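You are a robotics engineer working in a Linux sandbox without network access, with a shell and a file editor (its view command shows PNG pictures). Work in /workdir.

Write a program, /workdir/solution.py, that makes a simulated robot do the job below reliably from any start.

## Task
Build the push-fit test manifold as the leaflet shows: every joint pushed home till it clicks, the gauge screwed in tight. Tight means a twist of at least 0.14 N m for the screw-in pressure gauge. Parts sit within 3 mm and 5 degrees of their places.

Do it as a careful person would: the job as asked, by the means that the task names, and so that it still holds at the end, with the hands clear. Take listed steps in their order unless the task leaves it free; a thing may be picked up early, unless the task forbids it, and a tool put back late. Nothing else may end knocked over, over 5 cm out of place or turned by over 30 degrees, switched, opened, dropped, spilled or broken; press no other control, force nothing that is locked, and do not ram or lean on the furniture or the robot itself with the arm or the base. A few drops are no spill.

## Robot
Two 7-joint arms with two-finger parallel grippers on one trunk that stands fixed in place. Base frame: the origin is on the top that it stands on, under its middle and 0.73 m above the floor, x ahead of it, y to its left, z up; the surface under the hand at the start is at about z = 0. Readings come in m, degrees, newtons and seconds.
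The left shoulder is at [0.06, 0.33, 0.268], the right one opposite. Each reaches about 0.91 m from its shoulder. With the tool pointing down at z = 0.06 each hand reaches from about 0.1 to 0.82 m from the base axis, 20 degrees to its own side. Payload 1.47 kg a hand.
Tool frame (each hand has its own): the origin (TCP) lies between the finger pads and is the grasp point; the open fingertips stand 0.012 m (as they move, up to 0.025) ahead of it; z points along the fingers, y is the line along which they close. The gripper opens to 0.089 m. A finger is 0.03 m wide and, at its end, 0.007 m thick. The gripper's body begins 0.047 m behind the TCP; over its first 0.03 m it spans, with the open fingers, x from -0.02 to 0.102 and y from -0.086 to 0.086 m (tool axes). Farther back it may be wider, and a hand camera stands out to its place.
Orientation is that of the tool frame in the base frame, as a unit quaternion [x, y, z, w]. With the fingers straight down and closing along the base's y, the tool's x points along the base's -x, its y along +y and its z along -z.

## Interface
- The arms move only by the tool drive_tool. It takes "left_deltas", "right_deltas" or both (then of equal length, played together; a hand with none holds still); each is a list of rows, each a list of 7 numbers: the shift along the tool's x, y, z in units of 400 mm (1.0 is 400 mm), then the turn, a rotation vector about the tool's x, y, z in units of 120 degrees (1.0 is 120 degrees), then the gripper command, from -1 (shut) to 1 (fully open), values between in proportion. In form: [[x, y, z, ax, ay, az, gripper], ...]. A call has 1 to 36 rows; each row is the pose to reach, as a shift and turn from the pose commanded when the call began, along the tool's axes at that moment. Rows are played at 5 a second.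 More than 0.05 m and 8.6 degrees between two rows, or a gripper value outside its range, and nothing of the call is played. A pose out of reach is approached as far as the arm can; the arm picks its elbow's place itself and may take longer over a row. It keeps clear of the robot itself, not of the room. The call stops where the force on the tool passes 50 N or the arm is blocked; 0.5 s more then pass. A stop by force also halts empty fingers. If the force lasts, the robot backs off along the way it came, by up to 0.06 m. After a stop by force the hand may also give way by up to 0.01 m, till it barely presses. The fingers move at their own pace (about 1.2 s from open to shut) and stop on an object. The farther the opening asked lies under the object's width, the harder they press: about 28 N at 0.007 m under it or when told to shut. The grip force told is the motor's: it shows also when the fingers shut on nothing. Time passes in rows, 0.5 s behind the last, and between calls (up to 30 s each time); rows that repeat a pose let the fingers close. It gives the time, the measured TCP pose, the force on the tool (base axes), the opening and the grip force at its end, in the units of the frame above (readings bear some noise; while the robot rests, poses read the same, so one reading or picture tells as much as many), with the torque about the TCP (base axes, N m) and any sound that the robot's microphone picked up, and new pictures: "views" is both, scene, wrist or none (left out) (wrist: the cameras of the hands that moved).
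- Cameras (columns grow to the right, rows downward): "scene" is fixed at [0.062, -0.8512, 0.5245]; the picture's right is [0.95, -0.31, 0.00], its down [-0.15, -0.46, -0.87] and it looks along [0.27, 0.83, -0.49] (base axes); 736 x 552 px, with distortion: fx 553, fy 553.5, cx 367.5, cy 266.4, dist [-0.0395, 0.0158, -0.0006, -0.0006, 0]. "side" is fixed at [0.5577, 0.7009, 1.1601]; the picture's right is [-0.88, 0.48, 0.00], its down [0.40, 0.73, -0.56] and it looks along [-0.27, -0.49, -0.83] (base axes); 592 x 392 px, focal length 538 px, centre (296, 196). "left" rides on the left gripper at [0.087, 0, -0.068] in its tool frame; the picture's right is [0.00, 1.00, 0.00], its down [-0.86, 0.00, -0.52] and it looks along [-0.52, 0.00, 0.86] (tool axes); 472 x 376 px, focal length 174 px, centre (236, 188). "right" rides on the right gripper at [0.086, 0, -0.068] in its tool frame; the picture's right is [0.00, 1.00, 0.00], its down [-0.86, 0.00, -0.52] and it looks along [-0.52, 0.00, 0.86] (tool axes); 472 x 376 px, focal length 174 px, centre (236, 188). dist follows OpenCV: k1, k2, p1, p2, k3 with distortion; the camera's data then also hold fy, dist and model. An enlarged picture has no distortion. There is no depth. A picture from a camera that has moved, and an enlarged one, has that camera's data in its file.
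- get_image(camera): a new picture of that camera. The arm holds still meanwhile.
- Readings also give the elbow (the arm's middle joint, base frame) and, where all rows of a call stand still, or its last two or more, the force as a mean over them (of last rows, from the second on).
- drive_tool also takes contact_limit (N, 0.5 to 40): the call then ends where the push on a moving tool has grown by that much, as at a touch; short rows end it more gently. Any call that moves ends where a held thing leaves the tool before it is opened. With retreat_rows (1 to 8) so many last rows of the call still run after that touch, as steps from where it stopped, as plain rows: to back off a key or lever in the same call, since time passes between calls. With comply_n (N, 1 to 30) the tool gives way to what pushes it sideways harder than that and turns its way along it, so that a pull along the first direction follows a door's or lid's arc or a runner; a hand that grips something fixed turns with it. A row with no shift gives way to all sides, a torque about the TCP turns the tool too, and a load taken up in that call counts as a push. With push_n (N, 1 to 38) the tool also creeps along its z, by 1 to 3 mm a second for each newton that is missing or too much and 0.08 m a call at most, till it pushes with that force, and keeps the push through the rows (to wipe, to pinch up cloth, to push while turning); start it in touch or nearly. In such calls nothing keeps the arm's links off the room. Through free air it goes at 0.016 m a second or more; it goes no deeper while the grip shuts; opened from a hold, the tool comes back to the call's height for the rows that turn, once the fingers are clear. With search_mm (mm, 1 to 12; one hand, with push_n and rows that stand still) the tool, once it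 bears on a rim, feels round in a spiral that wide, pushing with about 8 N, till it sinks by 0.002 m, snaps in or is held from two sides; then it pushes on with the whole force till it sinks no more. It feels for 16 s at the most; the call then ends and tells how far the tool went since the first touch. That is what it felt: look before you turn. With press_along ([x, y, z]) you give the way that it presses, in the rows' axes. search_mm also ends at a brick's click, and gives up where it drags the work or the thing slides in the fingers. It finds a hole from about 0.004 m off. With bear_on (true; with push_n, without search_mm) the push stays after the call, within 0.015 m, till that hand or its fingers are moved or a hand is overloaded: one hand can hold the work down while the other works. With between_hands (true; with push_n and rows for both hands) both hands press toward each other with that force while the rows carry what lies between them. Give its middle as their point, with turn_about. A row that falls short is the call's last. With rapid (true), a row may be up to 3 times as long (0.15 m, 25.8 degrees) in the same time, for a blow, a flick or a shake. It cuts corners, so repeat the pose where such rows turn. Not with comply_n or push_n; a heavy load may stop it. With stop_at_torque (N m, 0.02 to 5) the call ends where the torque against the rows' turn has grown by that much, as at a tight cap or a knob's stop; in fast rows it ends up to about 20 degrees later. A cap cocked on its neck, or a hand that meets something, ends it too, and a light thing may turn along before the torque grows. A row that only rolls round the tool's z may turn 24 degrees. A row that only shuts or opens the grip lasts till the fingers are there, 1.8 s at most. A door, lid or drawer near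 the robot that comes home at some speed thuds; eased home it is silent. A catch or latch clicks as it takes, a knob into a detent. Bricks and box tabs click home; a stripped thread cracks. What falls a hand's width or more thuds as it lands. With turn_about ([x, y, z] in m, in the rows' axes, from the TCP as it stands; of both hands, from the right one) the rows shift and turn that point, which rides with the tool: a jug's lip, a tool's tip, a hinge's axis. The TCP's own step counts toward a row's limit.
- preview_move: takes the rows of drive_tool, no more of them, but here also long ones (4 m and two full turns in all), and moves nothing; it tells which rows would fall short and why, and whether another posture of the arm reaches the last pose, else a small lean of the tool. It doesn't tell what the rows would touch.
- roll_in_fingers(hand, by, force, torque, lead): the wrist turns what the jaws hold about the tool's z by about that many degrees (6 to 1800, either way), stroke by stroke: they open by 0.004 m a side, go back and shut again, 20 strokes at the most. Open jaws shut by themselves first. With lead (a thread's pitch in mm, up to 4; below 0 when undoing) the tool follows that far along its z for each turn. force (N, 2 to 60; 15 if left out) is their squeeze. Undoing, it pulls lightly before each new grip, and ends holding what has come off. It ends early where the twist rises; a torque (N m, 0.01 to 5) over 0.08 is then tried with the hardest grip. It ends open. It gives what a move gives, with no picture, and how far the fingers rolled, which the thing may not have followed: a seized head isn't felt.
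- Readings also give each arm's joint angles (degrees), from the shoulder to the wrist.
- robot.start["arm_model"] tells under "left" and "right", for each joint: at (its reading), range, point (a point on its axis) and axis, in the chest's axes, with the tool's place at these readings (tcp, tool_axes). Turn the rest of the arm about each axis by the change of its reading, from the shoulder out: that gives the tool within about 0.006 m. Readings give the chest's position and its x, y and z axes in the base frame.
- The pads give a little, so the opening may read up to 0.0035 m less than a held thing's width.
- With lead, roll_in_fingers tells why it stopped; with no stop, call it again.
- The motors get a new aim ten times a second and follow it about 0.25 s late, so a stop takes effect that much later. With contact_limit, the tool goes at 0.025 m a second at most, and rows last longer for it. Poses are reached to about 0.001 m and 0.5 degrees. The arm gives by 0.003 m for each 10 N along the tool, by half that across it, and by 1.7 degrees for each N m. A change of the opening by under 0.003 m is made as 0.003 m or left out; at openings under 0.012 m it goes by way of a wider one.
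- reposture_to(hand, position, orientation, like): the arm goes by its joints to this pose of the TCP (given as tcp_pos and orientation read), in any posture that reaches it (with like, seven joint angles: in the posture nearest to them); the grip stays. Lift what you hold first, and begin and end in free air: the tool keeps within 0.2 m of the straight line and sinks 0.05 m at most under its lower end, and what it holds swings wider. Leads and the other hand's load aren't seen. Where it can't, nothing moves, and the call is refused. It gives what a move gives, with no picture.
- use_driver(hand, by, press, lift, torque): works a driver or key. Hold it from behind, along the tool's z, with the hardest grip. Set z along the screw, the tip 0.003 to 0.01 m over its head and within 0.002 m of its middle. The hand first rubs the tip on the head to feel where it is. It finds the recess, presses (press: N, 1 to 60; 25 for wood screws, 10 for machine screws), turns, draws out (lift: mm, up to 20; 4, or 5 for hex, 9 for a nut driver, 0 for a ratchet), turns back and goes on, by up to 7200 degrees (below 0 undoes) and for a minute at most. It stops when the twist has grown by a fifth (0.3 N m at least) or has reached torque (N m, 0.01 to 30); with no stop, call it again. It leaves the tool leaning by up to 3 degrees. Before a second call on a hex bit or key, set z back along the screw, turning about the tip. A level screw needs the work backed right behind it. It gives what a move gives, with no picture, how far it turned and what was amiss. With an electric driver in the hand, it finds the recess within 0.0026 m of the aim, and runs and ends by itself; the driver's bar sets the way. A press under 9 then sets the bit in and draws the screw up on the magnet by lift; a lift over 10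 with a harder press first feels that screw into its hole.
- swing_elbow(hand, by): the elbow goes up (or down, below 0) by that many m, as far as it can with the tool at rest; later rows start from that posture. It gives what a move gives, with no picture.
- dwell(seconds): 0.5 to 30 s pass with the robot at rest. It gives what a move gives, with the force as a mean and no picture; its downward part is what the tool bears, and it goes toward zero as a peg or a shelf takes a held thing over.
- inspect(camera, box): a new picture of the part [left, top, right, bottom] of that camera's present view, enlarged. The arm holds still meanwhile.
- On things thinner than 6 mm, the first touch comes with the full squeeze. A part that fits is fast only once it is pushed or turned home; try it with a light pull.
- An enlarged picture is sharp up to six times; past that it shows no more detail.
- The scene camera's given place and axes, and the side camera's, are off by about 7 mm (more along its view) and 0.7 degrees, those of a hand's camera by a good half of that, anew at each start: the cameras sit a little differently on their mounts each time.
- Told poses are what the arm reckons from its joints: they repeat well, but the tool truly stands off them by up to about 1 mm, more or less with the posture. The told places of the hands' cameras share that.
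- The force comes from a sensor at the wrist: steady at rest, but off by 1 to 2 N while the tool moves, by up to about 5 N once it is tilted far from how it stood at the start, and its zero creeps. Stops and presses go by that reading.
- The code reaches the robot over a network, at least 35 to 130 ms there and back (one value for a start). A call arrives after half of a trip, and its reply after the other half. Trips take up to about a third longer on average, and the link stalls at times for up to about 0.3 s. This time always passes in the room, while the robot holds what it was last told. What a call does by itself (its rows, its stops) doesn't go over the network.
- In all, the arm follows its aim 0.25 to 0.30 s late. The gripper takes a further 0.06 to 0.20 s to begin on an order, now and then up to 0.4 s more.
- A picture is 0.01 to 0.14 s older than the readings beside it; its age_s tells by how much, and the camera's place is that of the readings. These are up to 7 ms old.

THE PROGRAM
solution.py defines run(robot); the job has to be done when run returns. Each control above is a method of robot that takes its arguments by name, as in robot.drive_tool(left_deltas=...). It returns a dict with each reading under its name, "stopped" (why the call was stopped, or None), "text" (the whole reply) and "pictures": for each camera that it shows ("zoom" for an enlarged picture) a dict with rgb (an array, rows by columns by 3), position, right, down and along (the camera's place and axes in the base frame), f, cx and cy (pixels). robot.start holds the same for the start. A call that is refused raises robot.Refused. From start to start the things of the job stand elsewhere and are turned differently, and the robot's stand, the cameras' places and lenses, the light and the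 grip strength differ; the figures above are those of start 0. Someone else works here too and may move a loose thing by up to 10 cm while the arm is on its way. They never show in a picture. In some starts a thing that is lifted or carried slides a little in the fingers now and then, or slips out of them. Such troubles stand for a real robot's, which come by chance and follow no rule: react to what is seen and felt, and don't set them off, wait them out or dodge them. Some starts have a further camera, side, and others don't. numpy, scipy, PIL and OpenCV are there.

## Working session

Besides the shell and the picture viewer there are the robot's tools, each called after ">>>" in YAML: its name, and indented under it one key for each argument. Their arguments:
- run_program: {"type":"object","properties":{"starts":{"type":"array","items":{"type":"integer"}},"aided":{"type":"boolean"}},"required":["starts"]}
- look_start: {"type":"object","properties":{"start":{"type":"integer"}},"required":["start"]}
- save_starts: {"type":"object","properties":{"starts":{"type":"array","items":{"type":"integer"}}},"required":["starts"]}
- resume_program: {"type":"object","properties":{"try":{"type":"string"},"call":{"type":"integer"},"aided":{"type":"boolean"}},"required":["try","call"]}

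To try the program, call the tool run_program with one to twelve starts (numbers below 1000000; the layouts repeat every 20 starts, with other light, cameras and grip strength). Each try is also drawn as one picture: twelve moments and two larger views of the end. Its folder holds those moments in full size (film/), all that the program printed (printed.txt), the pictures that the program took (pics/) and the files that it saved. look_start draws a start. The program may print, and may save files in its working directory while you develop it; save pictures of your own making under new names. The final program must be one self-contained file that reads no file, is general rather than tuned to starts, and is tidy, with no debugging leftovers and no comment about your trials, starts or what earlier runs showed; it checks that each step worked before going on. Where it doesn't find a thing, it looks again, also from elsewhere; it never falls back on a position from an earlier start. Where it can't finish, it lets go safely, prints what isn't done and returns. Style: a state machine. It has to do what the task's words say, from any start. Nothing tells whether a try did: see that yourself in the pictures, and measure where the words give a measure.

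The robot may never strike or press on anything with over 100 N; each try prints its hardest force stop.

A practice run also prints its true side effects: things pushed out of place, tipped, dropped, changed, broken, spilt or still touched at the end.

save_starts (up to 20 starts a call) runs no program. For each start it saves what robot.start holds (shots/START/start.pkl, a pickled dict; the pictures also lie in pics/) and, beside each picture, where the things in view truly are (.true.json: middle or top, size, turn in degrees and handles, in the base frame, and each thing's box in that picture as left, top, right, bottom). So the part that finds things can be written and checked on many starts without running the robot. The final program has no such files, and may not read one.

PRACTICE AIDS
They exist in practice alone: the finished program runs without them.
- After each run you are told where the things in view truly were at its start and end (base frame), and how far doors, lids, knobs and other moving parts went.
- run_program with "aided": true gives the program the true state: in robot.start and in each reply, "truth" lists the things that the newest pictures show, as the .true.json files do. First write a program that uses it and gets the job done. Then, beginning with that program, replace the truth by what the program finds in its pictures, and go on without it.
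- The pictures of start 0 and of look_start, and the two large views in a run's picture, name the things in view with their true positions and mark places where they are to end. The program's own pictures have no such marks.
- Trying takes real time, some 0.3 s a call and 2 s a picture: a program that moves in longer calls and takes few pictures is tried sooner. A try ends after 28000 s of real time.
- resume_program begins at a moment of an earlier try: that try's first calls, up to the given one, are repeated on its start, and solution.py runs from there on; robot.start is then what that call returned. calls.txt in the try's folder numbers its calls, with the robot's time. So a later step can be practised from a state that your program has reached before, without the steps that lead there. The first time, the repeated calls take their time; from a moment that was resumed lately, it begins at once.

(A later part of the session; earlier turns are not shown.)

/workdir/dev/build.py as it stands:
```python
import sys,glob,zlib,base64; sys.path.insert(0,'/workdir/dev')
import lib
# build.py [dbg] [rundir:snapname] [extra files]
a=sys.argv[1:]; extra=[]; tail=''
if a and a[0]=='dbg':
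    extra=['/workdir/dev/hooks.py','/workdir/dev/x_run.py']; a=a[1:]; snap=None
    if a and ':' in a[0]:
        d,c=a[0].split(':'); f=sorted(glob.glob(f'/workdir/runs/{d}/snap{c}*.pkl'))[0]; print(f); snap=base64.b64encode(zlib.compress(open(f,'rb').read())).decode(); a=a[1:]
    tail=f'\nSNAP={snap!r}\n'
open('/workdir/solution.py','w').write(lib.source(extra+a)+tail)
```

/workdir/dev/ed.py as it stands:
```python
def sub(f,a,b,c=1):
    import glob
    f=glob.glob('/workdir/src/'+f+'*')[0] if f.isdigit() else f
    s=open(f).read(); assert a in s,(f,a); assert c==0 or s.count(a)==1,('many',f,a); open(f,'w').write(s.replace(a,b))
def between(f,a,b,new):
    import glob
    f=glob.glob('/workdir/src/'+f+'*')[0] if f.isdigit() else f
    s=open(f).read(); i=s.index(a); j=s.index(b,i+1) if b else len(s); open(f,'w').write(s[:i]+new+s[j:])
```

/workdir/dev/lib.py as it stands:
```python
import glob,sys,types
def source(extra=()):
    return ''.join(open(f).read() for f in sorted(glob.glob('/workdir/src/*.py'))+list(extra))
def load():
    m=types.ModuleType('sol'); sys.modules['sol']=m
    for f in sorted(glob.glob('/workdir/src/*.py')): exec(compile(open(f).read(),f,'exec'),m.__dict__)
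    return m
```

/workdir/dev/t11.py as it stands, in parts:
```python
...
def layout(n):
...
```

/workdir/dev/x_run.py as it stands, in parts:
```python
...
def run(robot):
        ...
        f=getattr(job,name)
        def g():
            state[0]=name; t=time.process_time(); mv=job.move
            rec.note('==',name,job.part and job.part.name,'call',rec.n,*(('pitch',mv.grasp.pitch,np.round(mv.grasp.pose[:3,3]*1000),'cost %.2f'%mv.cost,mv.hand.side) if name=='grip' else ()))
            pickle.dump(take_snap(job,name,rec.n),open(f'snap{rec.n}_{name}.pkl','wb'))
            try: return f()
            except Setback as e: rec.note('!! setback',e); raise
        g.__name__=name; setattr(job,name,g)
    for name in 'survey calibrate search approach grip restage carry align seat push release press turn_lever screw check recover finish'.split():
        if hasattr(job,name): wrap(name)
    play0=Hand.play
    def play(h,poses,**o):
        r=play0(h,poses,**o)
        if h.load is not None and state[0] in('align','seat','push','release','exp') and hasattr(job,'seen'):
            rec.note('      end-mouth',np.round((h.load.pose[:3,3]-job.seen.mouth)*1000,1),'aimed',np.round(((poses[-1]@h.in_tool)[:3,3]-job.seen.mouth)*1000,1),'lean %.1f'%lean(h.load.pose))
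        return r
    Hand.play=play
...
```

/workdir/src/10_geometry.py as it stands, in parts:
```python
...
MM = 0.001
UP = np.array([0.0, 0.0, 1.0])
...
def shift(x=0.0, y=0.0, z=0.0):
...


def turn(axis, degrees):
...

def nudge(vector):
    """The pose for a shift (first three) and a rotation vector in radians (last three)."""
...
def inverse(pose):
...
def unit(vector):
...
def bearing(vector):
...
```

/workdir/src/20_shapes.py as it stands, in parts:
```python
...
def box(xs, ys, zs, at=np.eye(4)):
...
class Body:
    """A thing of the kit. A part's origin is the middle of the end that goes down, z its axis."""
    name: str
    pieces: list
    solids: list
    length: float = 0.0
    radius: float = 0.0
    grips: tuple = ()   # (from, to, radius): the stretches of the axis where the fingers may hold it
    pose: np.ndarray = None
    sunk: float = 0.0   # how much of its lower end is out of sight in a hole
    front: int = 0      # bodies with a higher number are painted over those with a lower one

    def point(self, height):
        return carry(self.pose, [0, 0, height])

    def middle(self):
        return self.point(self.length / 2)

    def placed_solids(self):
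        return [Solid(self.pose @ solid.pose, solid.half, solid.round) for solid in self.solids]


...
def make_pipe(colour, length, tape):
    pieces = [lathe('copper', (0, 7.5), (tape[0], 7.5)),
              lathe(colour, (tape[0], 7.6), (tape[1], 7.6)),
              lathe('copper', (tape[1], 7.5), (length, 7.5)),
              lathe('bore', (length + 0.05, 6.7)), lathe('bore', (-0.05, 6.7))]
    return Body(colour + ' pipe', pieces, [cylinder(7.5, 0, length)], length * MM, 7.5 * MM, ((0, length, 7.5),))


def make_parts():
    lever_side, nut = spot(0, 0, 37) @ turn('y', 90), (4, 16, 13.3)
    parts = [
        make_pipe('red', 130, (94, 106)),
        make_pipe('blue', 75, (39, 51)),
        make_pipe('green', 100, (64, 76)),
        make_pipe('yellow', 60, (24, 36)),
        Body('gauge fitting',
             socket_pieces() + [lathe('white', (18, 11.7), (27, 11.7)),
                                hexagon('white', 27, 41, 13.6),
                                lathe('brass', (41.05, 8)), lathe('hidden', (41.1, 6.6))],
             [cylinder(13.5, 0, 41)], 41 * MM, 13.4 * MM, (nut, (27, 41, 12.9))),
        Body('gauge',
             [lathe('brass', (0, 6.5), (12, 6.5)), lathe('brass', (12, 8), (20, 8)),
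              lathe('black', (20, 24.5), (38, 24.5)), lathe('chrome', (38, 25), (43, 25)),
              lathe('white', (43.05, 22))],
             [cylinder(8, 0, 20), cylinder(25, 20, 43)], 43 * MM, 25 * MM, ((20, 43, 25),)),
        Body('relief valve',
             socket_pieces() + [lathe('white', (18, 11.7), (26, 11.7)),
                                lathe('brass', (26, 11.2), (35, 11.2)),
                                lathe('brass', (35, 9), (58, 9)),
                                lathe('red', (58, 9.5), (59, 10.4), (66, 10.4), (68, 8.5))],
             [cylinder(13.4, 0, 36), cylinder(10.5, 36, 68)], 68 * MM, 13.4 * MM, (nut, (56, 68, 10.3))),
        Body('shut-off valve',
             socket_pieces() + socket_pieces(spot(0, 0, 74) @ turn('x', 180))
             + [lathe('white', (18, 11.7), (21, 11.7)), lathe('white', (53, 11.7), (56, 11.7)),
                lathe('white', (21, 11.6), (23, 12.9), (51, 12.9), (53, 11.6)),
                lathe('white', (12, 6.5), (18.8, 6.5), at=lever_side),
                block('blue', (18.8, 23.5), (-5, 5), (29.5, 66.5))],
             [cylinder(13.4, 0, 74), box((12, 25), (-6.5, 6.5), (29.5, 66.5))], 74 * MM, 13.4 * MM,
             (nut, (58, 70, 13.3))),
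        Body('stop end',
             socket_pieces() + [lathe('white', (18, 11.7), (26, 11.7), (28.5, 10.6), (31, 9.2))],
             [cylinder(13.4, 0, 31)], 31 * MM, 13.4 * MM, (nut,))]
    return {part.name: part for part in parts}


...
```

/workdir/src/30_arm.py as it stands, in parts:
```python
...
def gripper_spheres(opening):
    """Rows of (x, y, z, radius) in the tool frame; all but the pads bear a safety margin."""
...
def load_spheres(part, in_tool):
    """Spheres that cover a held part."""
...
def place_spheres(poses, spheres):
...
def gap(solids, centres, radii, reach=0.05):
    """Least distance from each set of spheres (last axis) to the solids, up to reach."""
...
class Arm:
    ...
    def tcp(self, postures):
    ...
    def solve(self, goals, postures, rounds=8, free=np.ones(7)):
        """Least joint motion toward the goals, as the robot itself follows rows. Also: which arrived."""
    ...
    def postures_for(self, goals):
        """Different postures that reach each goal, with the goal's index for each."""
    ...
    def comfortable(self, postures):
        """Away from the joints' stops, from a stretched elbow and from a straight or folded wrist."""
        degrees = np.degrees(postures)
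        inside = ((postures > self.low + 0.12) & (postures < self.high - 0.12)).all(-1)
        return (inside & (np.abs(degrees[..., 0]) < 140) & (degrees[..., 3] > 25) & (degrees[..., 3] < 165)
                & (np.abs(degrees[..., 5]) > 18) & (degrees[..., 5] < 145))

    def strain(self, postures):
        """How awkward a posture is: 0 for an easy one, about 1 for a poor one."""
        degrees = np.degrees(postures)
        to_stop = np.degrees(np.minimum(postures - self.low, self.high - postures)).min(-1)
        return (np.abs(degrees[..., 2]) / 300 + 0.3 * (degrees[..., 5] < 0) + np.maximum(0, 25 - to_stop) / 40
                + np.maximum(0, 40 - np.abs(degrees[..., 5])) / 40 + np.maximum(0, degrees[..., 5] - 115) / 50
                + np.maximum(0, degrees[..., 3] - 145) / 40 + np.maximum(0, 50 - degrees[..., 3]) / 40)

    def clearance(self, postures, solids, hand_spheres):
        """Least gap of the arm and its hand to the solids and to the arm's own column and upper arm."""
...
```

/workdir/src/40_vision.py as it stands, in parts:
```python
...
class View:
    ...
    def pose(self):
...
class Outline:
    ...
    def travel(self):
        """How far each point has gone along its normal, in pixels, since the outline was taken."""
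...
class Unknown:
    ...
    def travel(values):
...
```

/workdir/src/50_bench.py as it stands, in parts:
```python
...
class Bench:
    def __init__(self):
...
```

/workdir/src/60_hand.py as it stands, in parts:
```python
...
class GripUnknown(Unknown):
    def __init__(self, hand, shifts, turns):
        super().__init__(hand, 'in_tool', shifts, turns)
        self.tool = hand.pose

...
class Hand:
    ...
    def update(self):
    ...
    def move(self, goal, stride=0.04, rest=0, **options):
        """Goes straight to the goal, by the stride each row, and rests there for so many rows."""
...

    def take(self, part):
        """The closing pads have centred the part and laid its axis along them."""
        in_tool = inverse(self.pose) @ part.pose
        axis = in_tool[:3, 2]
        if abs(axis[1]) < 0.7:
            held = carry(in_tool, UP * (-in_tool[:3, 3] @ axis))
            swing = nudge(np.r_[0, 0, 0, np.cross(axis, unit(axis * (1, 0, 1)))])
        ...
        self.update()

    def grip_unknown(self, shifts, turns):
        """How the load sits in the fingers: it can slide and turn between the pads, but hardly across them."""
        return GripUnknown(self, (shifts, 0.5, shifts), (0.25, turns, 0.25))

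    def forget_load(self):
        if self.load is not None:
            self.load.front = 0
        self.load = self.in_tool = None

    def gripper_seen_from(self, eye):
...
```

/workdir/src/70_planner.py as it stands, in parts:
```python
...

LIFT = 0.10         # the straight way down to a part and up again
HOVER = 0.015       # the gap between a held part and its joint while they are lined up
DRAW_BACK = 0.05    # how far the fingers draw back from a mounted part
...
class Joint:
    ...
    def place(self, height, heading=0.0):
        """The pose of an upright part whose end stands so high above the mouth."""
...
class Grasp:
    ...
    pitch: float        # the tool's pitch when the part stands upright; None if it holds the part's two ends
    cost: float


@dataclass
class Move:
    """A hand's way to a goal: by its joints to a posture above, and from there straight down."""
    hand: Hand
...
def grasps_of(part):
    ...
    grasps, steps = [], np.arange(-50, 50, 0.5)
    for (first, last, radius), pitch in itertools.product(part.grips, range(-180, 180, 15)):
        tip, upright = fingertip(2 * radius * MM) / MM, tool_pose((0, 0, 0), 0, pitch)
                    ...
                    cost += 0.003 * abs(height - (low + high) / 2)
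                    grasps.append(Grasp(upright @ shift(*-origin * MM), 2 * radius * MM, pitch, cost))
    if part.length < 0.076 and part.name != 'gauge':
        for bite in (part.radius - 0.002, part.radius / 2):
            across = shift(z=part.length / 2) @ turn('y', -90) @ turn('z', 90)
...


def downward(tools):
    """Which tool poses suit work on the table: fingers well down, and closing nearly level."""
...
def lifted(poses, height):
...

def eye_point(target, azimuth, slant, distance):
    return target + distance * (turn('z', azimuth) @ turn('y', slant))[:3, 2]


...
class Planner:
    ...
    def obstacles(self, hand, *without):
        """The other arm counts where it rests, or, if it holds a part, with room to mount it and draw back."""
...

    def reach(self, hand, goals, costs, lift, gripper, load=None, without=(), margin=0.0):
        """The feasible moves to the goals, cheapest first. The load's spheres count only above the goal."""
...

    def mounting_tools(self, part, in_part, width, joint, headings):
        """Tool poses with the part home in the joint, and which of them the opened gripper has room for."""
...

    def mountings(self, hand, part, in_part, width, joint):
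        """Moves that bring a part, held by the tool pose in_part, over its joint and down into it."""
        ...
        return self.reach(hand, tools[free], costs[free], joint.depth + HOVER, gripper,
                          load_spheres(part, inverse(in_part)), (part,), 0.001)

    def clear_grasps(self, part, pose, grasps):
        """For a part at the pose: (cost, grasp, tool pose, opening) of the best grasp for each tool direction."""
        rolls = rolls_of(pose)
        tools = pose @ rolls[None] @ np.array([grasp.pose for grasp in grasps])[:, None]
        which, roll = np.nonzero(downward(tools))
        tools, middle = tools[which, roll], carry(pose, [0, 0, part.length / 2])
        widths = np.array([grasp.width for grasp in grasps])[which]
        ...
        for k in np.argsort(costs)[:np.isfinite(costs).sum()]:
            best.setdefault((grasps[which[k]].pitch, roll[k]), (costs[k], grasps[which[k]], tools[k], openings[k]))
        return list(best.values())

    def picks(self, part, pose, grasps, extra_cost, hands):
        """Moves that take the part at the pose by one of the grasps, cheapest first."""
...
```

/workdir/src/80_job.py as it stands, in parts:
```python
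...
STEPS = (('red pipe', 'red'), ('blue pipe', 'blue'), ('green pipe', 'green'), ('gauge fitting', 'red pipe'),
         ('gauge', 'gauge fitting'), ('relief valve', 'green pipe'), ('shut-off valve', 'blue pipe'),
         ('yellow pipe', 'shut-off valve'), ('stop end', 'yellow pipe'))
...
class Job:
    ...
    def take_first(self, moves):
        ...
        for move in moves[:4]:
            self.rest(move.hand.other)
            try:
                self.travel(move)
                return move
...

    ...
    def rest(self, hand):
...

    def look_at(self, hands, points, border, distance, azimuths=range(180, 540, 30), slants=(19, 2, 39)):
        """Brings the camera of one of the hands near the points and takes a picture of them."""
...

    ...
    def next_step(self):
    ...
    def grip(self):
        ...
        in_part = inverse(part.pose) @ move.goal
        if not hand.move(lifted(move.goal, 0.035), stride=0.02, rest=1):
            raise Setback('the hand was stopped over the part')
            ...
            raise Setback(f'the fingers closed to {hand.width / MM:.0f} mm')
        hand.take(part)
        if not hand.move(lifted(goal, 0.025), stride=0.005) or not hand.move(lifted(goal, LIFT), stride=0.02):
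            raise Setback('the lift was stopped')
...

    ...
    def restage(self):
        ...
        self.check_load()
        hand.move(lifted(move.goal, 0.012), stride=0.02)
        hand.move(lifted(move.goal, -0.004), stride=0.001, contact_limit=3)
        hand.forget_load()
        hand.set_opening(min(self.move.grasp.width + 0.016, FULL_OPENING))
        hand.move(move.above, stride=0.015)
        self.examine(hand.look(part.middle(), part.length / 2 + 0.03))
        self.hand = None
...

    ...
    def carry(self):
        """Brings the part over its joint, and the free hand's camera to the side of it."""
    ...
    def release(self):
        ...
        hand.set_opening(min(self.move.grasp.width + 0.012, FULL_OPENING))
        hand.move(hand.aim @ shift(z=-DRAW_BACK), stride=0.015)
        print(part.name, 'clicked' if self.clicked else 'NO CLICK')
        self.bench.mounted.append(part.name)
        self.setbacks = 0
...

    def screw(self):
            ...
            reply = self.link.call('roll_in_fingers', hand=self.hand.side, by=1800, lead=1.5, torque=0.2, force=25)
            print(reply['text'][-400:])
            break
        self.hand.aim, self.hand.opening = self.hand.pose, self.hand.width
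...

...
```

```bash
cat /tmp/a.txt /tmp/b.txt; top -bn1 | head -12
```

```text
0 red r30 1.2 | blu r-15 0.8 | gre r15 0.9 | gau l-75 1.0 | gau l0 0.3 | rel STAGE(r60 1.2 NOPLACE) | shu STAGE(l-75 0.4 NOPLACE) | yel l-60 0.7 | sto l-30 1.7 103
1 red l0 0.8 | blu r0 0.4 | gre r-15 0.8 | gau l-90 1.0 | gau l0 0.6 | rel STAGE(l75 0.5 NOPLACE) | shu STAGE(l-75 0.9 NOPLACE) | yel l75 1.0 | sto l0 0.3 117
2 red r-15 1.0 | blu r0 0.4 | gre r-15 0.8 | gau l-90 1.0 | gau r0 1.2 | rel STAGE(r75 0.5 NOPLACE) | shu STAGE(r60 0.5 NOPLACE) | yel r-60 1.1 | sto l-15 1.0 102
3 red r-15 1.0 | blu r0 0.3 | gre r-15 1.0 | gau l-45 2.1 | gau l0 0.3 | rel STAGE(l-105 0.6 NOPLACE) | shu STAGE(r-120 1.1 NOPLACE) | yel l60 1.5 | sto l-15 0.9 80
4 red r-15 1.0 | blu r0 0.3 | gre r-15 1.0 | gau r-45 1.1 | gau l0 0.3 | rel STAGE(r-105 0.4 NOPLACE) | shu NONE | yel l-45 1.0 | sto l0 0.7 44
5 red l0 0.9 | blu r0 0.4 | gre r-15 0.8 | gau r-45 1.1 | gau r0 0.5 | rel STAGE(l-90 0.4 NOPLACE) | shu STAGE(l90 0.6 NOPLACE) | yel r75 1.0 | sto l-15 0.8 89
10 red l0 0.8 | blu l15 0.8 | gre l-15 1.1 | gau r-45 0.6 | gau l0 0.5 | rel STAGE(r-105 0.5 NOPLACE) | shu STAGE(r-105 1.0 NOPLACE) | yel l60 1.6 | sto l0 0.3 97
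11 red r-15 1.0 | blu r0 0.3 | gre r-15 1.0 | gau l-45 0.4 | gau l0 0.3 | rel NONE | shu STAGE(r-90 0.4 NOPLACE) | yel l60 1.1 | sto l0 1.0 56
12 red r30 1.2 | blu r-15 0.8 | gre r30 1.2 | gau l75 1.2 | gau STAGE(l45 0.6) | rel STAGE(r-120 0.5 NOPLACE) | shu STAGE(l105 0.4 NOPLACE) | yel r75 2.8 | sto l-15 0.9 81
13 red l0 0.8 | blu l15 0.7 | gre r15 0.9 | gau STAGE(rNone 1.4) | gau l0 0.7 | rel STAGE(l-75 0.4 NOPLACE) | shu STAGE(lNone 1.2 NOPLACE) | yel r-45 0.7 | sto l0 0.3 96
14 red r-15 1.0 | blu r0 0.4 | gre r-15 0.8 | gau l-45 0.4 | gau STAGE(l30 0.4) | rel STAGE(r-105 0.5 NOPLACE) | shu STAGE(r105 0.4 NOPLACE) | yel l-45 1.6 | sto l-15 0.9 77
15 red l0 0.8 | blu l-15 0.8 | gre l-15 1.1 | gau l90 1.8 | gau r0 0.5 | rel STAGE(l75 0.6 NOPLACE) | shu STAGE(r75 0.4 NOPLACE) | yel r-45 0.7 | sto l-30 1.3 91
16 red r-15 1.0 | blu r0 0.3 | gre r-15 1.0 | gau l90 1.2 | gau l0 0.3 | rel STAGE(l105 0.4 NOPLACE) | shu STAGE(r105 0.4 NOPLACE) | yel l60 1.2 | sto l15 0.7 65
top - 00:15:06 up  2:44,  0 users,  load average: 2.90, 2.57, 3.94
Tasks: 85 total, 3 running, 82 sleep, 0 d-sleep, 0 stopped, 0 zombie
%Cpu(s): 97.6 us,  2.4 sy,  0.0 ni,  0.0 id,  0.0 wa,  0.0 hi,  0.0 si,  0.0 st 
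MiB Mem :   3984.7 total,   3175.9 free,    540.0 used,    491.2 buff/cache     
MiB Swap:      0.0 total,      0.0 free,      0.0 used.   3444.7 avail Mem 

  PID USER      PR  NI    VIRT    RES    SHR S  %CPU  %MEM     TIME+ COMMAND
 4243 agent     20   0  535804 143048  49008 R  91.7   3.5   9:32.36 python3.13
 4244 agent     20   0  530992 138236  49136 R  91.7   3.4   9:48.81 python3.13
 3524 root      20   0       0      0      0 I   4.8   0.0   0:09.64 kdamond.0
    1 root      10 -10   66448  13792   9928 S   0.0   0.3   0:57.27 process_a+
    2 root      20   0       0      0      0 S   0.0   0.0   0:00.00 kthreadd
```

```bash
cd /workdir && pkill -f t11.py; python - <<'E'
import sys; sys.path.insert(0,'dev')
from ed import *
between('30',"def load_spheres","def place_spheres",'''def load_spheres(part, in_tool):
    """Spheres that cover a held part."""
    spheres = []
    for solid in part.solids:
        radius = solid.half[0] * (1 if solid.round else 1.4)
        span = max(solid.half[2] - 0.5 * radius, 0)
        heights = np.linspace(-span, span, 2 + int(2 * span / radius))
        spheres.append(np.c_[carry(in_tool @ solid.pose, np.outer(heights, UP)), np.full(len(heights), radius)])
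    return np.vstack(spheres)


''')
E
(timeout 560 python dev/t11.py 0 1 2 3 4 5 6 7 8 9 > /tmp/a.txt & timeout 560 python dev/t11.py 10 11 12 13 14 15 16 17 18 19 > /tmp/b.txt; wait); cat /tmp/a.txt /tmp/b.txt | cut -d'|' -f4-
```

```text
 gau l-75 1.0 | gau l0 0.3 | rel r-45 1.2 | shu l-45 0.4 | yel l-60 0.7 | sto l-30 1.7 15
 gau l-90 1.0 | gau l0 0.6 | rel l60 0.8 | shu l-60 1.0 | yel l75 1.0 | sto l0 0.3 17
 gau l-90 1.0 | gau r0 1.2 | rel r-45 0.6 | shu l-45 0.5 | yel r-60 1.1 | sto l-15 1.0 18
 gau l-45 2.1 | gau l0 0.3 | rel STAGE(l-105 0.6) | shu STAGE(r-120 1.1) | yel l60 1.5 | sto l-15 0.9 21
 gau r-45 1.1 | gau l0 0.3 | rel r-90 1.4 | shu NONE | yel l-45 1.0 | sto l0 0.7 16
 gau r-45 1.1 | gau r0 0.5 | rel l-45 0.4 | shu r-60 0.9 | yel r75 1.0 | sto l-15 0.8 18
 gau r-45 1.1 | gau l0 0.3 | rel l-45 0.7 | shu r-45 1.3 | yel l60 2.1 | sto l-30 1.6 15
 gau r-60 0.4 | gau r0 0.6 | rel r-45 0.5 | shu l60 0.8 | yel l-45 0.7 | sto l15 1.2 15
 gau r75 0.9 | gau l0 0.3 | rel l60 1.4 | shu r-60 1.1 | yel l-75 1.0 | sto l0 0.3 17
 gau STAGE(l120 0.7) | gau STAGE(l-30 0.8) | rel l-45 0.9 | shu l-60 0.6 | yel l-45 0.9 | sto l0 0.7 16
 gau r-45 0.6 | gau l0 0.5 | rel l-60 0.7 | shu r-45 0.8 | yel l60 1.6 | sto l0 0.3 15
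 gau l-45 0.4 | gau l0 0.3 | rel NONE | shu l-75 1.5 | yel l60 1.1 | sto l0 1.0 16
 gau l75 1.2 | gau STAGE(l45 0.6) | rel l-45 0.8 | shu l-75 0.8 | yel r75 2.8 | sto l-15 0.9 18
 gau STAGE(rNone 1.4) | gau l0 0.7 | rel l-60 0.4 | shu l-75 2.2 | yel r-45 0.7 | sto l0 0.3 19
 gau l-45 0.4 | gau STAGE(l30 0.4) | rel r-90 1.4 | shu l90 1.3 | yel l-45 1.6 | sto l-15 0.9 20
 gau l90 1.8 | gau r0 0.5 | rel l75 1.0 | shu r75 0.8 | yel r-45 0.7 | sto l-30 1.3 17
 gau l90 1.2 | gau l0 0.3 | rel STAGE(l105 0.4) | shu r-45 0.7 | yel l60 1.2 | sto l15 0.7 17
 gau l-60 0.5 | gau l0 0.4 | rel l-45 0.3 | shu l-75 0.7 | yel l75 0.9 | sto r0 0.8 14
 gau r-45 0.7 | gau STAGE(l15 0.3) | rel r-45 1.6 | shu l-75 0.8 | yel r-45 0.7 | sto l15 0.9 17
 gau r-45 0.6 | gau r0 0.7 | rel r75 0.8 | shu r60 1.0 | yel STAGE(lNone 1.2) | sto l0 0.3 15
```

```bash
cd /workdir && cat > dev/t22.py <<'E'
from t11 import *
n=int(sys.argv[1]); target=sys.argv[2]
job,T,M=layout(n); b=job.bench; pl=job.planner
def report(p):
    ch=pl.clear_grasps(p,p.pose,pl.grasps[p.name]); print('choices',len(ch),sorted({str(c[1].pitch) for c in ch}))
    for h in job.hands:
        if not ch: break
        G=np.array([c[2] for c in ch]); q,i=h.arm.postures_for(G); cl=h.arm.clearance(q,pl.obstacles(h,p),gripper_spheres(ch[0][3])) if len(q) else np.zeros(0)
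        print(h.side,'ik',len(q),'clear',(cl>0).sum(),'best',cl.max() if len(cl) else None,'moves',len(pl.picks(p,p.pose,pl.grasps[p.name],lambda *a:0,[h])))
p=b.parts[target]; print('M',M,'mid',p.middle(),'axis',p.pose[:3,2],'x',p.pose[:3,0]); report(p)
for name,host in STEPS:
    job.next_step()
    if name==target: report(p); break
    job.part.pose=job.joint.place(-job.joint.depth,180.); b.mounted.append(name)
E
python dev/t22.py 4 'shut-off valve'; python dev/t22.py 11 'relief valve'; python dev/t22.py 19 'yellow pipe'; python dev/t22.py 12 gauge;  python dev/t22.py 14 gauge; python - <<'E'
import cv2,numpy as np,glob
ims=[cv2.resize(cv2.imread(f),(640,510)) for f in ('runs/014_start64/pics/009_left.png','runs/015_start71/pics/003_right.png') ]
cv2.imwrite('view/a.png',np.hstack(ims))
E
```

```text
M [0.215 0.   ] mid [0.2958 0.11   0.0103] axis [ 0.5822 -0.8126 -0.0277] x [ 0.7664  0.5599 -0.3149]
choices 0 []
choices 0 []
M [0.215 0.   ] mid [ 0.035 -0.164  0.012] axis [-0.319   0.9464 -0.0501] x [ 0.0092 -0.0497 -0.9987]
choices 14 ['-105', '-60', '-75', '-90', '105', '75', '90', 'None']
right ik 15 clear 1 best 0.0004646177403628826 moves 0
left ik 39 clear 1 best 0.0027634906582534313 moves 0
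choices 14 ['-105', '-60', '-75', '-90', '105', '75', '90', 'None']
right ik 15 clear 0 best -0.0028980416245758533 moves 0
left ik 39 clear 1 best 0.0027634906582534313 moves 0
M [0.315 0.05 ] mid [0.377 0.124 0.008] axis [0.012  0.9999 0.    ] x [ 0.  0. -1.]
choices 2 ['None']
right ik 6 clear 5 best 0.004210158716887236 moves 10
left ik 8 clear 8 best 0.004210158716887236 moves 17
choices 1 ['None']
right ik 3 clear 1 best 0.004166200757026672 moves 1
left ik 4 clear 4 best 0.004210158716887236 moves 4
M [0.215 0.1  ] mid [ 0.036 -0.186  0.022] axis [ 0.0057 -0.0006  1.    ] x [ 1.     -0.0078 -0.0057]
choices 76 ['-15', '-30', '-45', '0', '15', '30', '45']
right ik 70 clear 43 best 0.015589464455842972 moves 19
left ik 255 clear 48 best 0.015446137636899948 moves 22
choices 77 ['-15', '-30', '-45', '0', '15', '30', '45']
right ik 74 clear 41 best 0.015589464455842972 moves 18
left ik 260 clear 48 best 0.015446137636899948 moves 23
M [0.265 0.   ] mid [ 0.254 -0.412  0.027] axis [ 0.0011 -0.0063  1.    ] x [ 1.     -0.0005 -0.0011]
choices 146 ['-15', '-30', '-45', '0', '15', '30', '45']
right ik 246 clear 240 best 0.01815943978726864 moves 183
left ik 98 clear 54 best 0.015653274953365326 moves 42
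choices 146 ['-15', '-30', '-45', '0', '15', '30', '45']
right ik 246 clear 239 best 0.01815943978726864 moves 182
left ik 98 clear 54 best 0.015653274953365326 moves 42[ WARN:0@0.016] global loadsave.cpp:275 findDecoder imread_('runs/014_start64/pics/009_left.png'): can't open/read file: check file path/integrity
Traceback (most recent call last):
  File "<stdin>", line 2, in <module>
cv2.error: OpenCV(4.12.0) /io/opencv/modules/imgproc/src/resize.cpp:4208: error: (-215:Assertion failed) !ssize.empty() in function 'resize'
```

View /workdir/view/a.png

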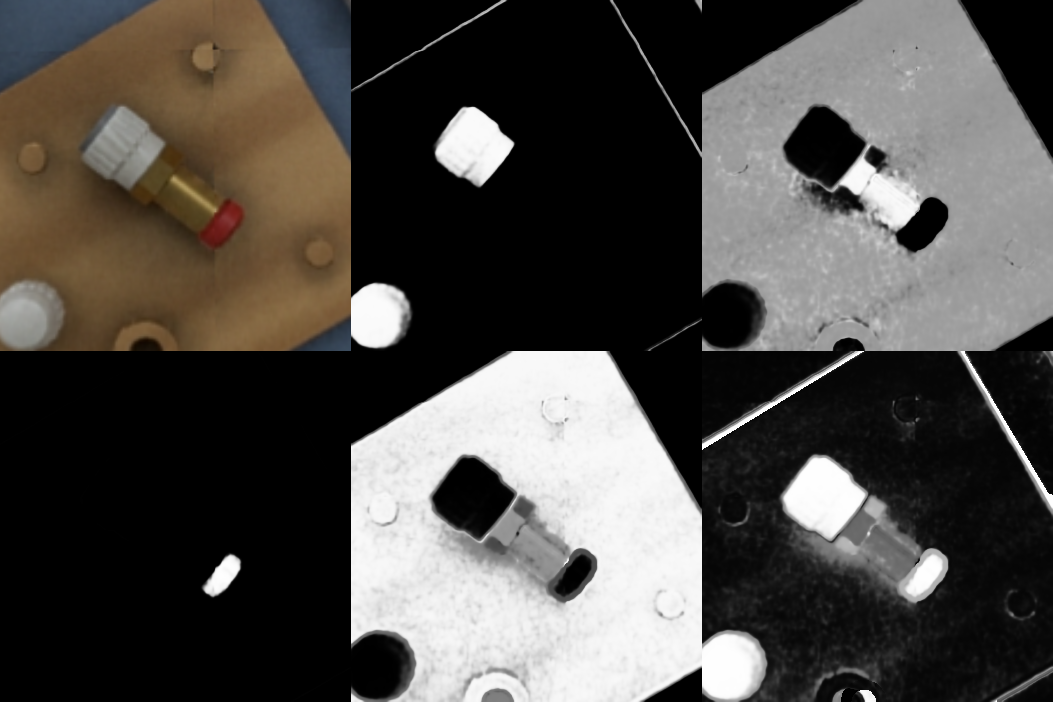

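```bash
cd /workdir && cat > dev/t23.py <<'E'
from t11 import *
n=int(sys.argv[1]); target=sys.argv[2]
job,T,M=layout(n); b=job.bench; pl=job.planner
for name,host in STEPS:
    job.next_step()
    if name==target: break
    job.part.pose=job.joint.place(-job.joint.depth,180.); b.mounted.append(name)
p,j=job.part,job.joint
def limits(h,q,g,solids):
    a=h.arm; c,r=a.spheres(q); hc=place_spheres(a.tcp(q),g); out=[]
    for k,s in enumerate(solids+a.column):
        x=gap([s],hc[:,None],g[:,3:]); out.append((round(x.min()*1000),'hand',np.round(g[x.argmin()]*1000).astype(int).tolist(),np.round(s.pose[:3,3]*1000).astype(int).tolist()))
        if k<len(solids): x=gap([s],c[:,None],r[:,None]); out.append((round(x.min()*1000),'link',int(x.argmin()),np.round(s.pose[:3,3]*1000).astype(int).tolist()))
    return min(out,key=lambda o:o[0])
if target=='gauge':
    gs=[g for g in pl.grasps[target] if g.pitch==0]; print([(np.round(g.pose[:3,3]*1000).tolist()) for g in gs][:40:4])
    for h in job.hands:
        mv=pl.picks(p,p.pose,gs,lambda *a:0,[h]); print(h.side,'picks',len(mv),'mountings',[len(pl.mountings(h,p,g.pose,g.width,j)) for g in ([mv[0].grasp] if mv else [])+gs[:40:8]])
else:
    ch=pl.clear_grasps(p,p.pose,pl.grasps[p.name])
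    for h in job.hands:
        G=np.array([c[2] for c in ch]); q,i=h.arm.postures_for(G); g=gripper_spheres(ch[0][3]); so=pl.obstacles(h,p); cl=h.arm.clearance(q,so,g)
        for k in np.argsort(-cl)[:4]:
            q2,_=h.arm.solve(lifted(G[i[k]][None],.1),q[k][None]); print(h.side,ch[i[k]][1].pitch,round(cl[k]*1000),np.degrees(q[k]).round(),limits(h,q[k],g,so),'UP',round(h.arm.clearance(q2,so,g)[0]*1000),limits(h,q2[0],g,so))
E
python dev/t23.py 14 gauge; python dev/t23.py 18 gauge; python dev/t23.py 11 'relief valve'
```

```text
[[-0.0, 0.0, 16.0], [-0.0, 0.0, 24.0], [-0.0, 0.0, 32.0], [-0.0, 0.0, 40.0], [-0.0, 0.0, 48.0], [-0.0, 0.0, 56.0], [5.0, 0.0, 22.0], [5.0, 0.0, 30.0], [5.0, 0.0, 38.0], [5.0, 0.0, 46.0]]
right picks 0 mountings [68, 68, 68, 68, 68]
left picks 0 mountings [68, 68, 68, 68, 68]
[[-0.0, 0.0, 16.0], [-0.0, 0.0, 24.0], [-0.0, 0.0, 32.0], [-0.0, 0.0, 40.0], [-0.0, 0.0, 48.0], [-0.0, 0.0, 56.0], [5.0, 0.0, 22.0], [5.0, 0.0, 30.0], [5.0, 0.0, 38.0], [5.0, 0.0, 46.0]]
right picks 0 mountings [67, 67, 22, 66, 58]
left picks 0 mountings [111, 112, 67, 111, 108]
right None -3 [131.   5.   0. 159. 151. -27. -40.] (-3, 'hand', [-12, -27, 20, 4], [0, 0, -50]) UP 5 (5, 'hand', [0, 67, -50, 11], [60, -330, 260])
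right None -3 [  73.    9.    0.  154. -158.  -30. -145.] (-3, 'hand', [12, -27, 20, 4], [0, 0, -50]) UP 11 (11, 'hand', [0, 67, -50, 11], [60, -330, 260])
right 75 -11 [ 126.   22.  -50.  150. -152.  -43.  119.] (-11, 'link', 9, [215, 0, 224]) UP -16 (-16, 'link', 9, [-115, 0, 600])
right 75 -17 [ 123.   14.    0.  151.  164.  -37. -150.] (-17, 'link', 9, [-115, 0, 600]) UP -24 (-24, 'link', 9, [-115, 0, 600])
left 90 3 [  44.   38.   50.  118.  -46.   42. -128.] (3, 'hand', [12, 27, 20, 4], [0, 0, -50]) UP -15 (-15, 'hand', [-43, 0, -103, 29], [60, -330, 260])
left None 0 [ 44.  35.  50. 123. -45.  39. 143.] (0, 'hand', [-12, -27, 20, 4], [0, 0, -50]) UP -11 (-11, 'link', 9, [-115, 0, 600])
left 75 -1 [  42.   35.   50.  126.  -72.   31. -105.] (-1, 'link', 9, [-115, 0, 600]) UP -24 (-24, 'link', 9, [-115, 0, 600])
left None -3 [ 36.  34.  50. 129. -28.  24. 123.] (-3, 'hand', [12, -27, 20, 4], [0, 0, -50]) UP 7 (7, 'link', 9, [-115, 0, 600])
```

```bash
cd /workdir && cat >> dev/t23.py <<'E'
if target=='gauge':
    ch=pl.clear_grasps(p,p.pose,gs); print('choices',len(ch),p.pose[:3,3])
    for h in job.hands:
        G=np.array([c[2] for c in ch]); q,i=h.arm.postures_for(G); g=gripper_spheres(ch[0][3]); so=pl.obstacles(h,p); print(h.side,len(q))
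        if not len(q): continue
        cl=h.arm.clearance(q,so,g)
        for k in np.argsort(-cl)[:2]:
            q2,_=h.arm.solve(lifted(G[i[k]][None],.1),q[k][None]); print(h.side,round(cl[k]*1000),np.degrees(q[k]).round(),limits(h,q[k],g,so),'UP',np.degrees(q2[0]).round(),round(h.arm.clearance(q2,so,g)[0]*1000),limits(h,q2[0],g,so))
    print(np.degrees(h.arm.low),np.degrees(h.arm.high))
E
python dev/t23.py 14 gauge | tail -n +4; python dev/t23.py 18 gauge | tail -n +4; python dev/t23.py 12 gauge | tail -n +4
```

```text
choices 24 [ 0.254  -0.4119  0.0055]
right 0
left 0
[-175. -116. -175.   -3. -175.  -95. -175.] [175. 118. 175. 181. 175. 178. 175.]
choices 14 [ 0.0819 -0.0891  0.0005]
right 23
right 12 [ 128.   11.  -50.  145. -162.  -29.  -87.] (12, 'hand', [0, -30, -65, 26], [-26, 0, 55]) UP [ 154.  -16.  -60.  141. -198.  -48.  -43.] -41 (-41, 'link', 9, [-115, 0, 600])
right 9 [ 128.   11.  -50.  145. -162.  -29.  -12.] (9, 'hand', [-43, 0, -103, 29], [-26, 0, 55]) UP [ 154.  -16.  -60.  141. -198.  -48.   32.] -41 (-41, 'link', 9, [-115, 0, 600])
left 62
left 3 [  52.   43.   50.  108.  137.  -50. -161.] (3, 'link', 9, [60, -330, 260]) UP [  46.   36.   59.  103.  146.  -61. -168.] -20 (-20, 'link', 9, [-19, -257, 459])
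left 3 [  52.   43.   50.  108.  137.  -50. -146.] (3, 'link', 9, [60, -330, 260]) UP [  46.   36.   59.  103.  146.  -61. -153.] -20 (-20, 'link', 9, [-19, -257, 459])
[-175. -116. -175.   -3. -175.  -95. -175.] [175. 118. 175. 181. 175. 178. 175.]
choices 4 [ 0.0359 -0.186   0.0005]
right 3
right -1 [  38.  -13.   50.  165. -155.  -26.  -70.] (3, 'hand', [0, 0, -180, 52], [60, -330, 260]) UP [  48.  -35.   34.  160. -156.  -53.  -73.] -32 (-32, 'hand', [94, 0, -82, 27], [60, -330, 260])
right -2 [  42.   -8.   50.  164. -163.  -22.  -74.] (2, 'hand', [0, 0, -180, 52], [60, -330, 260]) UP [  53.  -32.   32.  161. -158.  -49.  -84.] -9 (-9, 'hand', [94, 0, -82, 27], [60, -330, 260])
left 11
left -2 [ 45.  37.  50. 116. -40.  45.  -1.] (-2, 'link', 11, [14, -296, 353]) UP [ 37.  27.  61. 114. -28.  56.  -8.] -27 (-27, 'hand', [94, 0, -82, 27], [60, -330, 260])
left -2 [ 45.  39.  50. 116. -43.  45. -14.] (-2, 'link', 11, [60, -330, 260]) UP [ 37.  29.  62. 114. -31.  55. -21.] -11 (-11, 'link', 10, [-12, -276, 402])
[-175. -116. -175.   -3. -175.  -95. -175.] [175. 118. 175. 181. 175. 178. 175.]
```

```bash
cd /workdir && python - <<'E'
import sys; sys.path.insert(0,'dev')
from ed import *
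# grips with an offset
sub('20',"""    grips: tuple = ()   # (from, to, radius): the stretches of the axis where the fingers may hold it
""","""    grips: tuple = ()   # where the fingers may hold it: (from, to) along z, half the width, its middle's x
""")
sub('20',"((0, length, 7.5),))","((0, length, 7.5, 0),))")
sub('20',"(4, 16, 13.3)\n","(4, 16, 13.3, 0)\n")
sub('20',"(27, 41, 12.9)","(27, 41, 12.9, 0)"); sub('20',"((20, 43, 25),)","((20, 43, 25, 0),)"); sub('20',"(56, 68, 10.3)","(56, 68, 10.3, 0)")
sub('20',"(nut, (58, 70, 13.3))","(nut, (58, 70, 13.3, 0), (30, 51, 18.3, 5.4))")
sub('20',"box((12, 25), (-6.5, 6.5), (29.5, 66.5))","box((12, 24), (-5.5, 5.5), (29.5, 66.5))")
sub('70',"""    cost: float


@dataclass
class Move""","""    cost: float
    aside: float = 0.0  # how far the pads' middle stands off the axis when one pad lies on the lever


@dataclass
class Move""")
sub('70',"for (first, last, radius), pitch in","for (first, last, radius, aside), pitch in")
sub('70',"2 * radius * MM, pitch, cost))","2 * radius * MM, pitch, cost, aside * MM))")
sub('70',"for bite in (part.radius - 0.002, part.radius / 2):","for bite in (part.radius - 0.002, part.radius / 2, 0.002):")
sub('70',"""        tools = pose @ rolls[None] @ np.array([grasp.pose for grasp in grasps])[:, None]
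        which, roll = np.nonzero(downward(tools))
""","""        asides = np.array([grasp.aside for grasp in grasps])[:, None]
        tools = pose @ rolls[None] @ np.array([grasp.pose for grasp in grasps])[:, None]
        tools[..., :3, 3] += asides[..., None] * pose[:3, 0]
        which, roll = np.nonzero(downward(tools) & ((asides == 0) | (np.abs(tools[..., :3, 1] @ pose[:3, 0]) > 0.88)))
""")
sub('70',"best.setdefault((grasps[which[k]].pitch, roll[k]), (costs[k], grasps[which[k]], tools[k], openings[k]))",
 "grasp = grasps[which[k]]\n            best.setdefault((grasp.pitch, grasp.aside, roll[k]), (costs[k], grasp, tools[k], openings[k]))")
# slanted way out
sub('70',"""LIFT = 0.10         # the straight way down to a part and up again
""","""LIFT = 0.10         # the way out from a part: up by RISE, then back along the fingers
RISE = 0.035
""")
sub('70',"""def eye_point(""","""def way_out(poses, distance):
    return lifted(poses, min(distance, RISE)) @ shift(z=-max(distance - RISE, 0))


def eye_point(""")
between('70',"    def reach(","    def mounting_tools",'''    def reach(self, hand, goals, costs, lift, gripper, load=None, without=(), margin=0.0, draw_back=0.0):
        """The feasible moves to the goals, cheapest first. The load's spheres count only above the goal."""
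        if not len(goals):
            return []
        arm, solids = hand.arm, self.obstacles(hand, *without)
        postures, index = arm.postures_for(goals)
        stations = [(goals, gripper)] + [(goals @ shift(z=-draw_back), gripper)] * (draw_back > 0)
        loaded = gripper if load is None else np.vstack([gripper, load])
        stations += [(way_out(goals, height), loaded) for height in (RISE, (RISE + lift) / 2, lift) if RISE <= height <= lift]
        stations += [(way_out(goals, lift), loaded)] * (0 < lift < RISE)
        strain = np.zeros(len(index))
        for poses, spheres in stations:
            if not len(index):
                return []
            before, (postures, arrived) = postures, arm.solve(poses[index], postures, 4)
            clearance = arm.clearance(postures, solids, spheres)
            keep = arrived & arm.comfortable(postures) & (clearance > margin) & (np.abs(postures - before).max(1) < 0.45)
            strain = np.maximum(strain, arm.strain(postures))[keep]
            postures, index, clearance = postures[keep], index[keep], clearance[keep]
        total = np.asarray(costs)[index] + strain + 15 * np.maximum(0, 0.02 - clearance)
        total += 0.06 * np.abs(postures - hand.posture).max(1)
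        return [Move(hand, goals[index[k]], way_out(goals[index[k]], lift), postures[k], total[k], grasp=index[k])
                for k in np.argsort(total)]

''')
sub('70',"load_spheres(part, inverse(in_part)), (part,), 0.001)","load_spheres(part, inverse(in_part)), (part,), 0.001, DRAW_BACK)")
sub('30',"""        \"\"\"Away from the joints' stops, from a stretched elbow and from a straight or folded wrist.\"\"\"""","""        \"\"\"Away from the joints' stops, from a stretched or folded elbow and from a folded wrist.\"\"\"""")
sub('30',"""                & (np.abs(degrees[..., 5]) > 18) & (degrees[..., 5] < 145))""","""                & (degrees[..., 5] < 145))""")
sub('30',"np.maximum(0, 40 - np.abs(degrees[..., 5])) / 40","np.maximum(0, 40 - np.abs(degrees[..., 5])) / 60")
sub('80',"""            self.rest(move.hand.other)
            try:
                self.travel(move)""","""            try:
                self.make_room(move.hand)
                self.travel(move)""")
sub('80',"""    def look_at(""","""    def make_room(self, hand):
        \"\"\"Sends the other hand to its rest; where this one bars its way, this one goes first.\"\"\"
        try:
            self.rest(hand.other)
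        except NoWay:
            self.rest(hand)
            self.rest(hand.other)

    def look_at(""")
E
(timeout 560 python dev/t11.py 3 4 9 11  > /tmp/a.txt & timeout 560 python dev/t11.py 12 13 14 16 18 19 > /tmp/b.txt; wait); cat /tmp/a.txt /tmp/b.txt; python dev/t23.py 11 'relief valve'
```

```text
3 red r-15 1.0 | blu r0 0.3 | gre r15 1.0 | gau l-60 1.7 | gau l0 0.3 | rel STAGE(l-105 0.7) | shu STAGE(r-120 1.1) | yel l60 1.5 | sto l-15 0.9 26
4 red r-15 1.0 | blu r0 0.3 | gre r15 1.0 | gau r-45 1.0 | gau l0 0.3 | rel r-90 1.2 | shu r-45 0.5 | yel l-45 1.1 | sto l0 0.7 16
9 red l0 0.8 | blu r0 0.4 | gre r-15 0.8 | gau STAGE(l120 0.6) | gau STAGE(l-30 0.6) | rel l-60 1.0 | shu l-75 0.8 | yel l-45 0.9 | sto l0 0.6 18
11 red r-15 1.0 | blu r0 0.3 | gre r15 1.0 | gau l-60 0.4 | gau l0 0.3 | rel STAGE(lNone 1.9) | shu l-75 1.5 | yel l-45 1.0 | sto l0 1.0 27
12 red r30 1.2 | blu r-15 0.8 | gre r30 1.1 | gau l90 1.4 | gau STAGE(l30 0.6) | rel l-45 0.8 | shu l-75 0.9 | yel l-75 3.0 | sto l-15 0.9 24
13 red l0 0.8 | blu l15 0.7 | gre r-15 0.8 | gau STAGE(rNone 1.4) | gau l0 0.7 | rel l-60 0.5 | shu l-60 1.0 | yel r-45 0.7 | sto l0 0.3 20
14 red r-15 1.0 | blu r0 0.4 | gre r15 0.9 | gau l-45 0.4 | gau STAGE(l30 0.4) | rel r-90 1.5 | shu l90 1.3 | yel l-45 1.5 | sto l-15 0.9 17
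16 red r-15 1.0 | blu r0 0.3 | gre r15 1.0 | gau l90 1.4 | gau l0 0.3 | rel STAGE(l105 0.4) | shu r-45 0.8 | yel l60 1.2 | sto l15 0.7 19
18 red r0 0.9 | blu r0 0.4 | gre r0 1.2 | gau r-45 0.7 | gau STAGE(l15 0.4) | rel r-60 1.6 | shu l-75 0.8 | yel r-60 0.7 | sto l15 0.9 16
19 red l0 0.8 | blu l15 0.7 | gre r-15 0.8 | gau l-45 0.6 | gau r0 0.6 | rel r75 0.8 | shu l-90 0.8 | yel STAGE(lNone 1.2) | sto l0 0.3 13
right None -3 [131.   5.   0. 159. 151. -27. -40.] (-3, 'hand', [-12, -27, 20, 4], [0, 0, -50]) UP 5 (5, 'hand', [0, 67, -50, 11], [60, -330, 260])
right None -3 [  73.    9.    0.  154. -158.  -30. -145.] (-3, 'hand', [12, -27, 20, 4], [0, 0, -50]) UP 11 (11, 'hand', [0, 67, -50, 11], [60, -330, 260])
right 75 -11 [ 126.   22.  -50.  150. -152.  -43.  119.] (-11, 'link', 9, [215, 0, 224]) UP -16 (-16, 'link', 9, [-115, 0, 600])
right 75 -17 [ 123.   14.    0.  151.  164.  -37. -150.] (-17, 'link', 9, [-115, 0, 600]) UP -24 (-24, 'link', 9, [-115, 0, 600])
left 90 3 [  44.   38.   50.  118.  -46.   42. -128.] (3, 'hand', [12, 27, 20, 4], [0, 0, -50]) UP -15 (-15, 'hand', [-43, 0, -103, 29], [60, -330, 260])
left None 0 [ 44.  35.  50. 123. -45.  39. 143.] (0, 'hand', [-12, -27, 20, 4], [0, 0, -50]) UP -11 (-11, 'link', 9, [-115, 0, 600])
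left 75 -1 [  42.   35.   50.  126.  -72.   31. -105.] (-1, 'link', 9, [-115, 0, 600]) UP -24 (-24, 'link', 9, [-115, 0, 600])
left None -1 [  73.   44.    0.   98. -134.  -44. -125.] (-1, 'hand', [12, -27, 20, 4], [0, 0, -50]) UP 19 (19, 'hand', [0, 67, -50, 11], [60, -330, 260])
```

```bash
cd /workdir && python - <<'E'
import sys; sys.path.insert(0,'dev')
from ed import *
sub('80',"            print(reply['text'][-400:])\n","")
sub('80',"        print(part.name, 'clicked' if self.clicked else 'NO CLICK')\n","        if not self.clicked:\n            print(part.name, 'NO CLICK')\n")
sub('60',"""        \"\"\"How the load sits in the fingers: it can slide and turn between the pads, but hardly across them.\"\"\"
        return GripUnknown(self, (shifts, 0.5, shifts), (0.25, turns, 0.25))
""","""        \"\"\"How the load sits in the fingers: it can slide and turn between the pads, but hardly across them.\"\"\"
        axis = self.in_tool[:3, 2]
        if abs(axis[1]) > 0.7:
            return GripUnknown(self, (shifts, 0.5, shifts), (0.25, turns, 0.25), np.eye(4))
        anchor = turn('y', np.degrees(np.arctan2(axis[0], axis[2])))
        anchor[:3, 3] = carry(self.in_tool, UP * (-self.in_tool[:3, 3] @ axis))
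        return GripUnknown(self, (shifts, 0.5, shifts), (0.25, turns, 10), anchor)
""")
sub('60',"""    def __init__(self, hand, shifts, turns):
        super().__init__(hand, 'in_tool', shifts, turns)""","""    def __init__(self, hand, shifts, turns, anchor):
        super().__init__(hand, 'in_tool', shifts, turns, anchor)""")
between('60',"    def take(self, part):","    def grip_unknown",'''    def take(self, part, aside=0.0):
        """The closing pads have laid the part's axis along them and centred it, or lie flat on its lever."""
        in_tool = inverse(self.pose) @ part.pose
        axis = in_tool[:3, 2]
        if abs(axis[1]) < 0.7:
            held = carry(in_tool, UP * (-in_tool[:3, 3] @ axis))
            swing = nudge(np.r_[0, 0, 0, np.cross(axis, unit(axis * (1, 0, 1)))])
            in_tool = shift(*held * (1, 0, 1)) @ swing @ shift(*-held) @ in_tool
            if aside:
                in_tool = in_tool @ turn('z', bearing(in_tool[1, :2] * np.sign(in_tool[1, 0]))) @ shift(x=-aside)
        self.load, self.in_tool, part.front, part.sunk = part, in_tool, 2, 0
        self.update()

''')
sub('80',"        hand.take(part)\n","        hand.take(part, move.grasp.aside)\n")
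sub('80',"""        if not hand.move(lifted(goal, 0.025), stride=0.005) or not hand.move(lifted(goal, LIFT), stride=0.02):""",
"""        if not hand.move(way_out(goal, RISE), stride=0.007) or not hand.move(way_out(goal, LIFT), stride=0.02):""")
sub('80',"hand.move(lifted(move.goal, 0.035), stride=0.02, rest=1)","hand.move(way_out(move.goal, RISE), stride=0.02, rest=1)")
sub('80',"""        hand.move(lifted(move.goal, 0.012), stride=0.02)
""","""        hand.move(way_out(move.goal, RISE), stride=0.02)
        hand.move(lifted(move.goal, 0.008), stride=0.01)
""")
sub('80',"""        hand.move(move.above, stride=0.015)
""","""        hand.move(way_out(move.goal, RISE), stride=0.01)
        hand.move(move.above, stride=0.02)
""")
sub('80',"""        hand.move(hand.aim @ shift(z=-DRAW_BACK), stride=0.015)
""","""        hand.move(hand.aim @ shift(z=-DRAW_BACK), stride=0.015)
""")
sub('dev/x_run.py',"'survey calibrate search approach grip restage carry align seat push release press turn_lever screw check recover finish'","'survey calibrate search approach grip restage carry align seat push release press turn_lever screw check recover finish next_step'")
E
python dev/build.py dbg
```

```text
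(no output)
```

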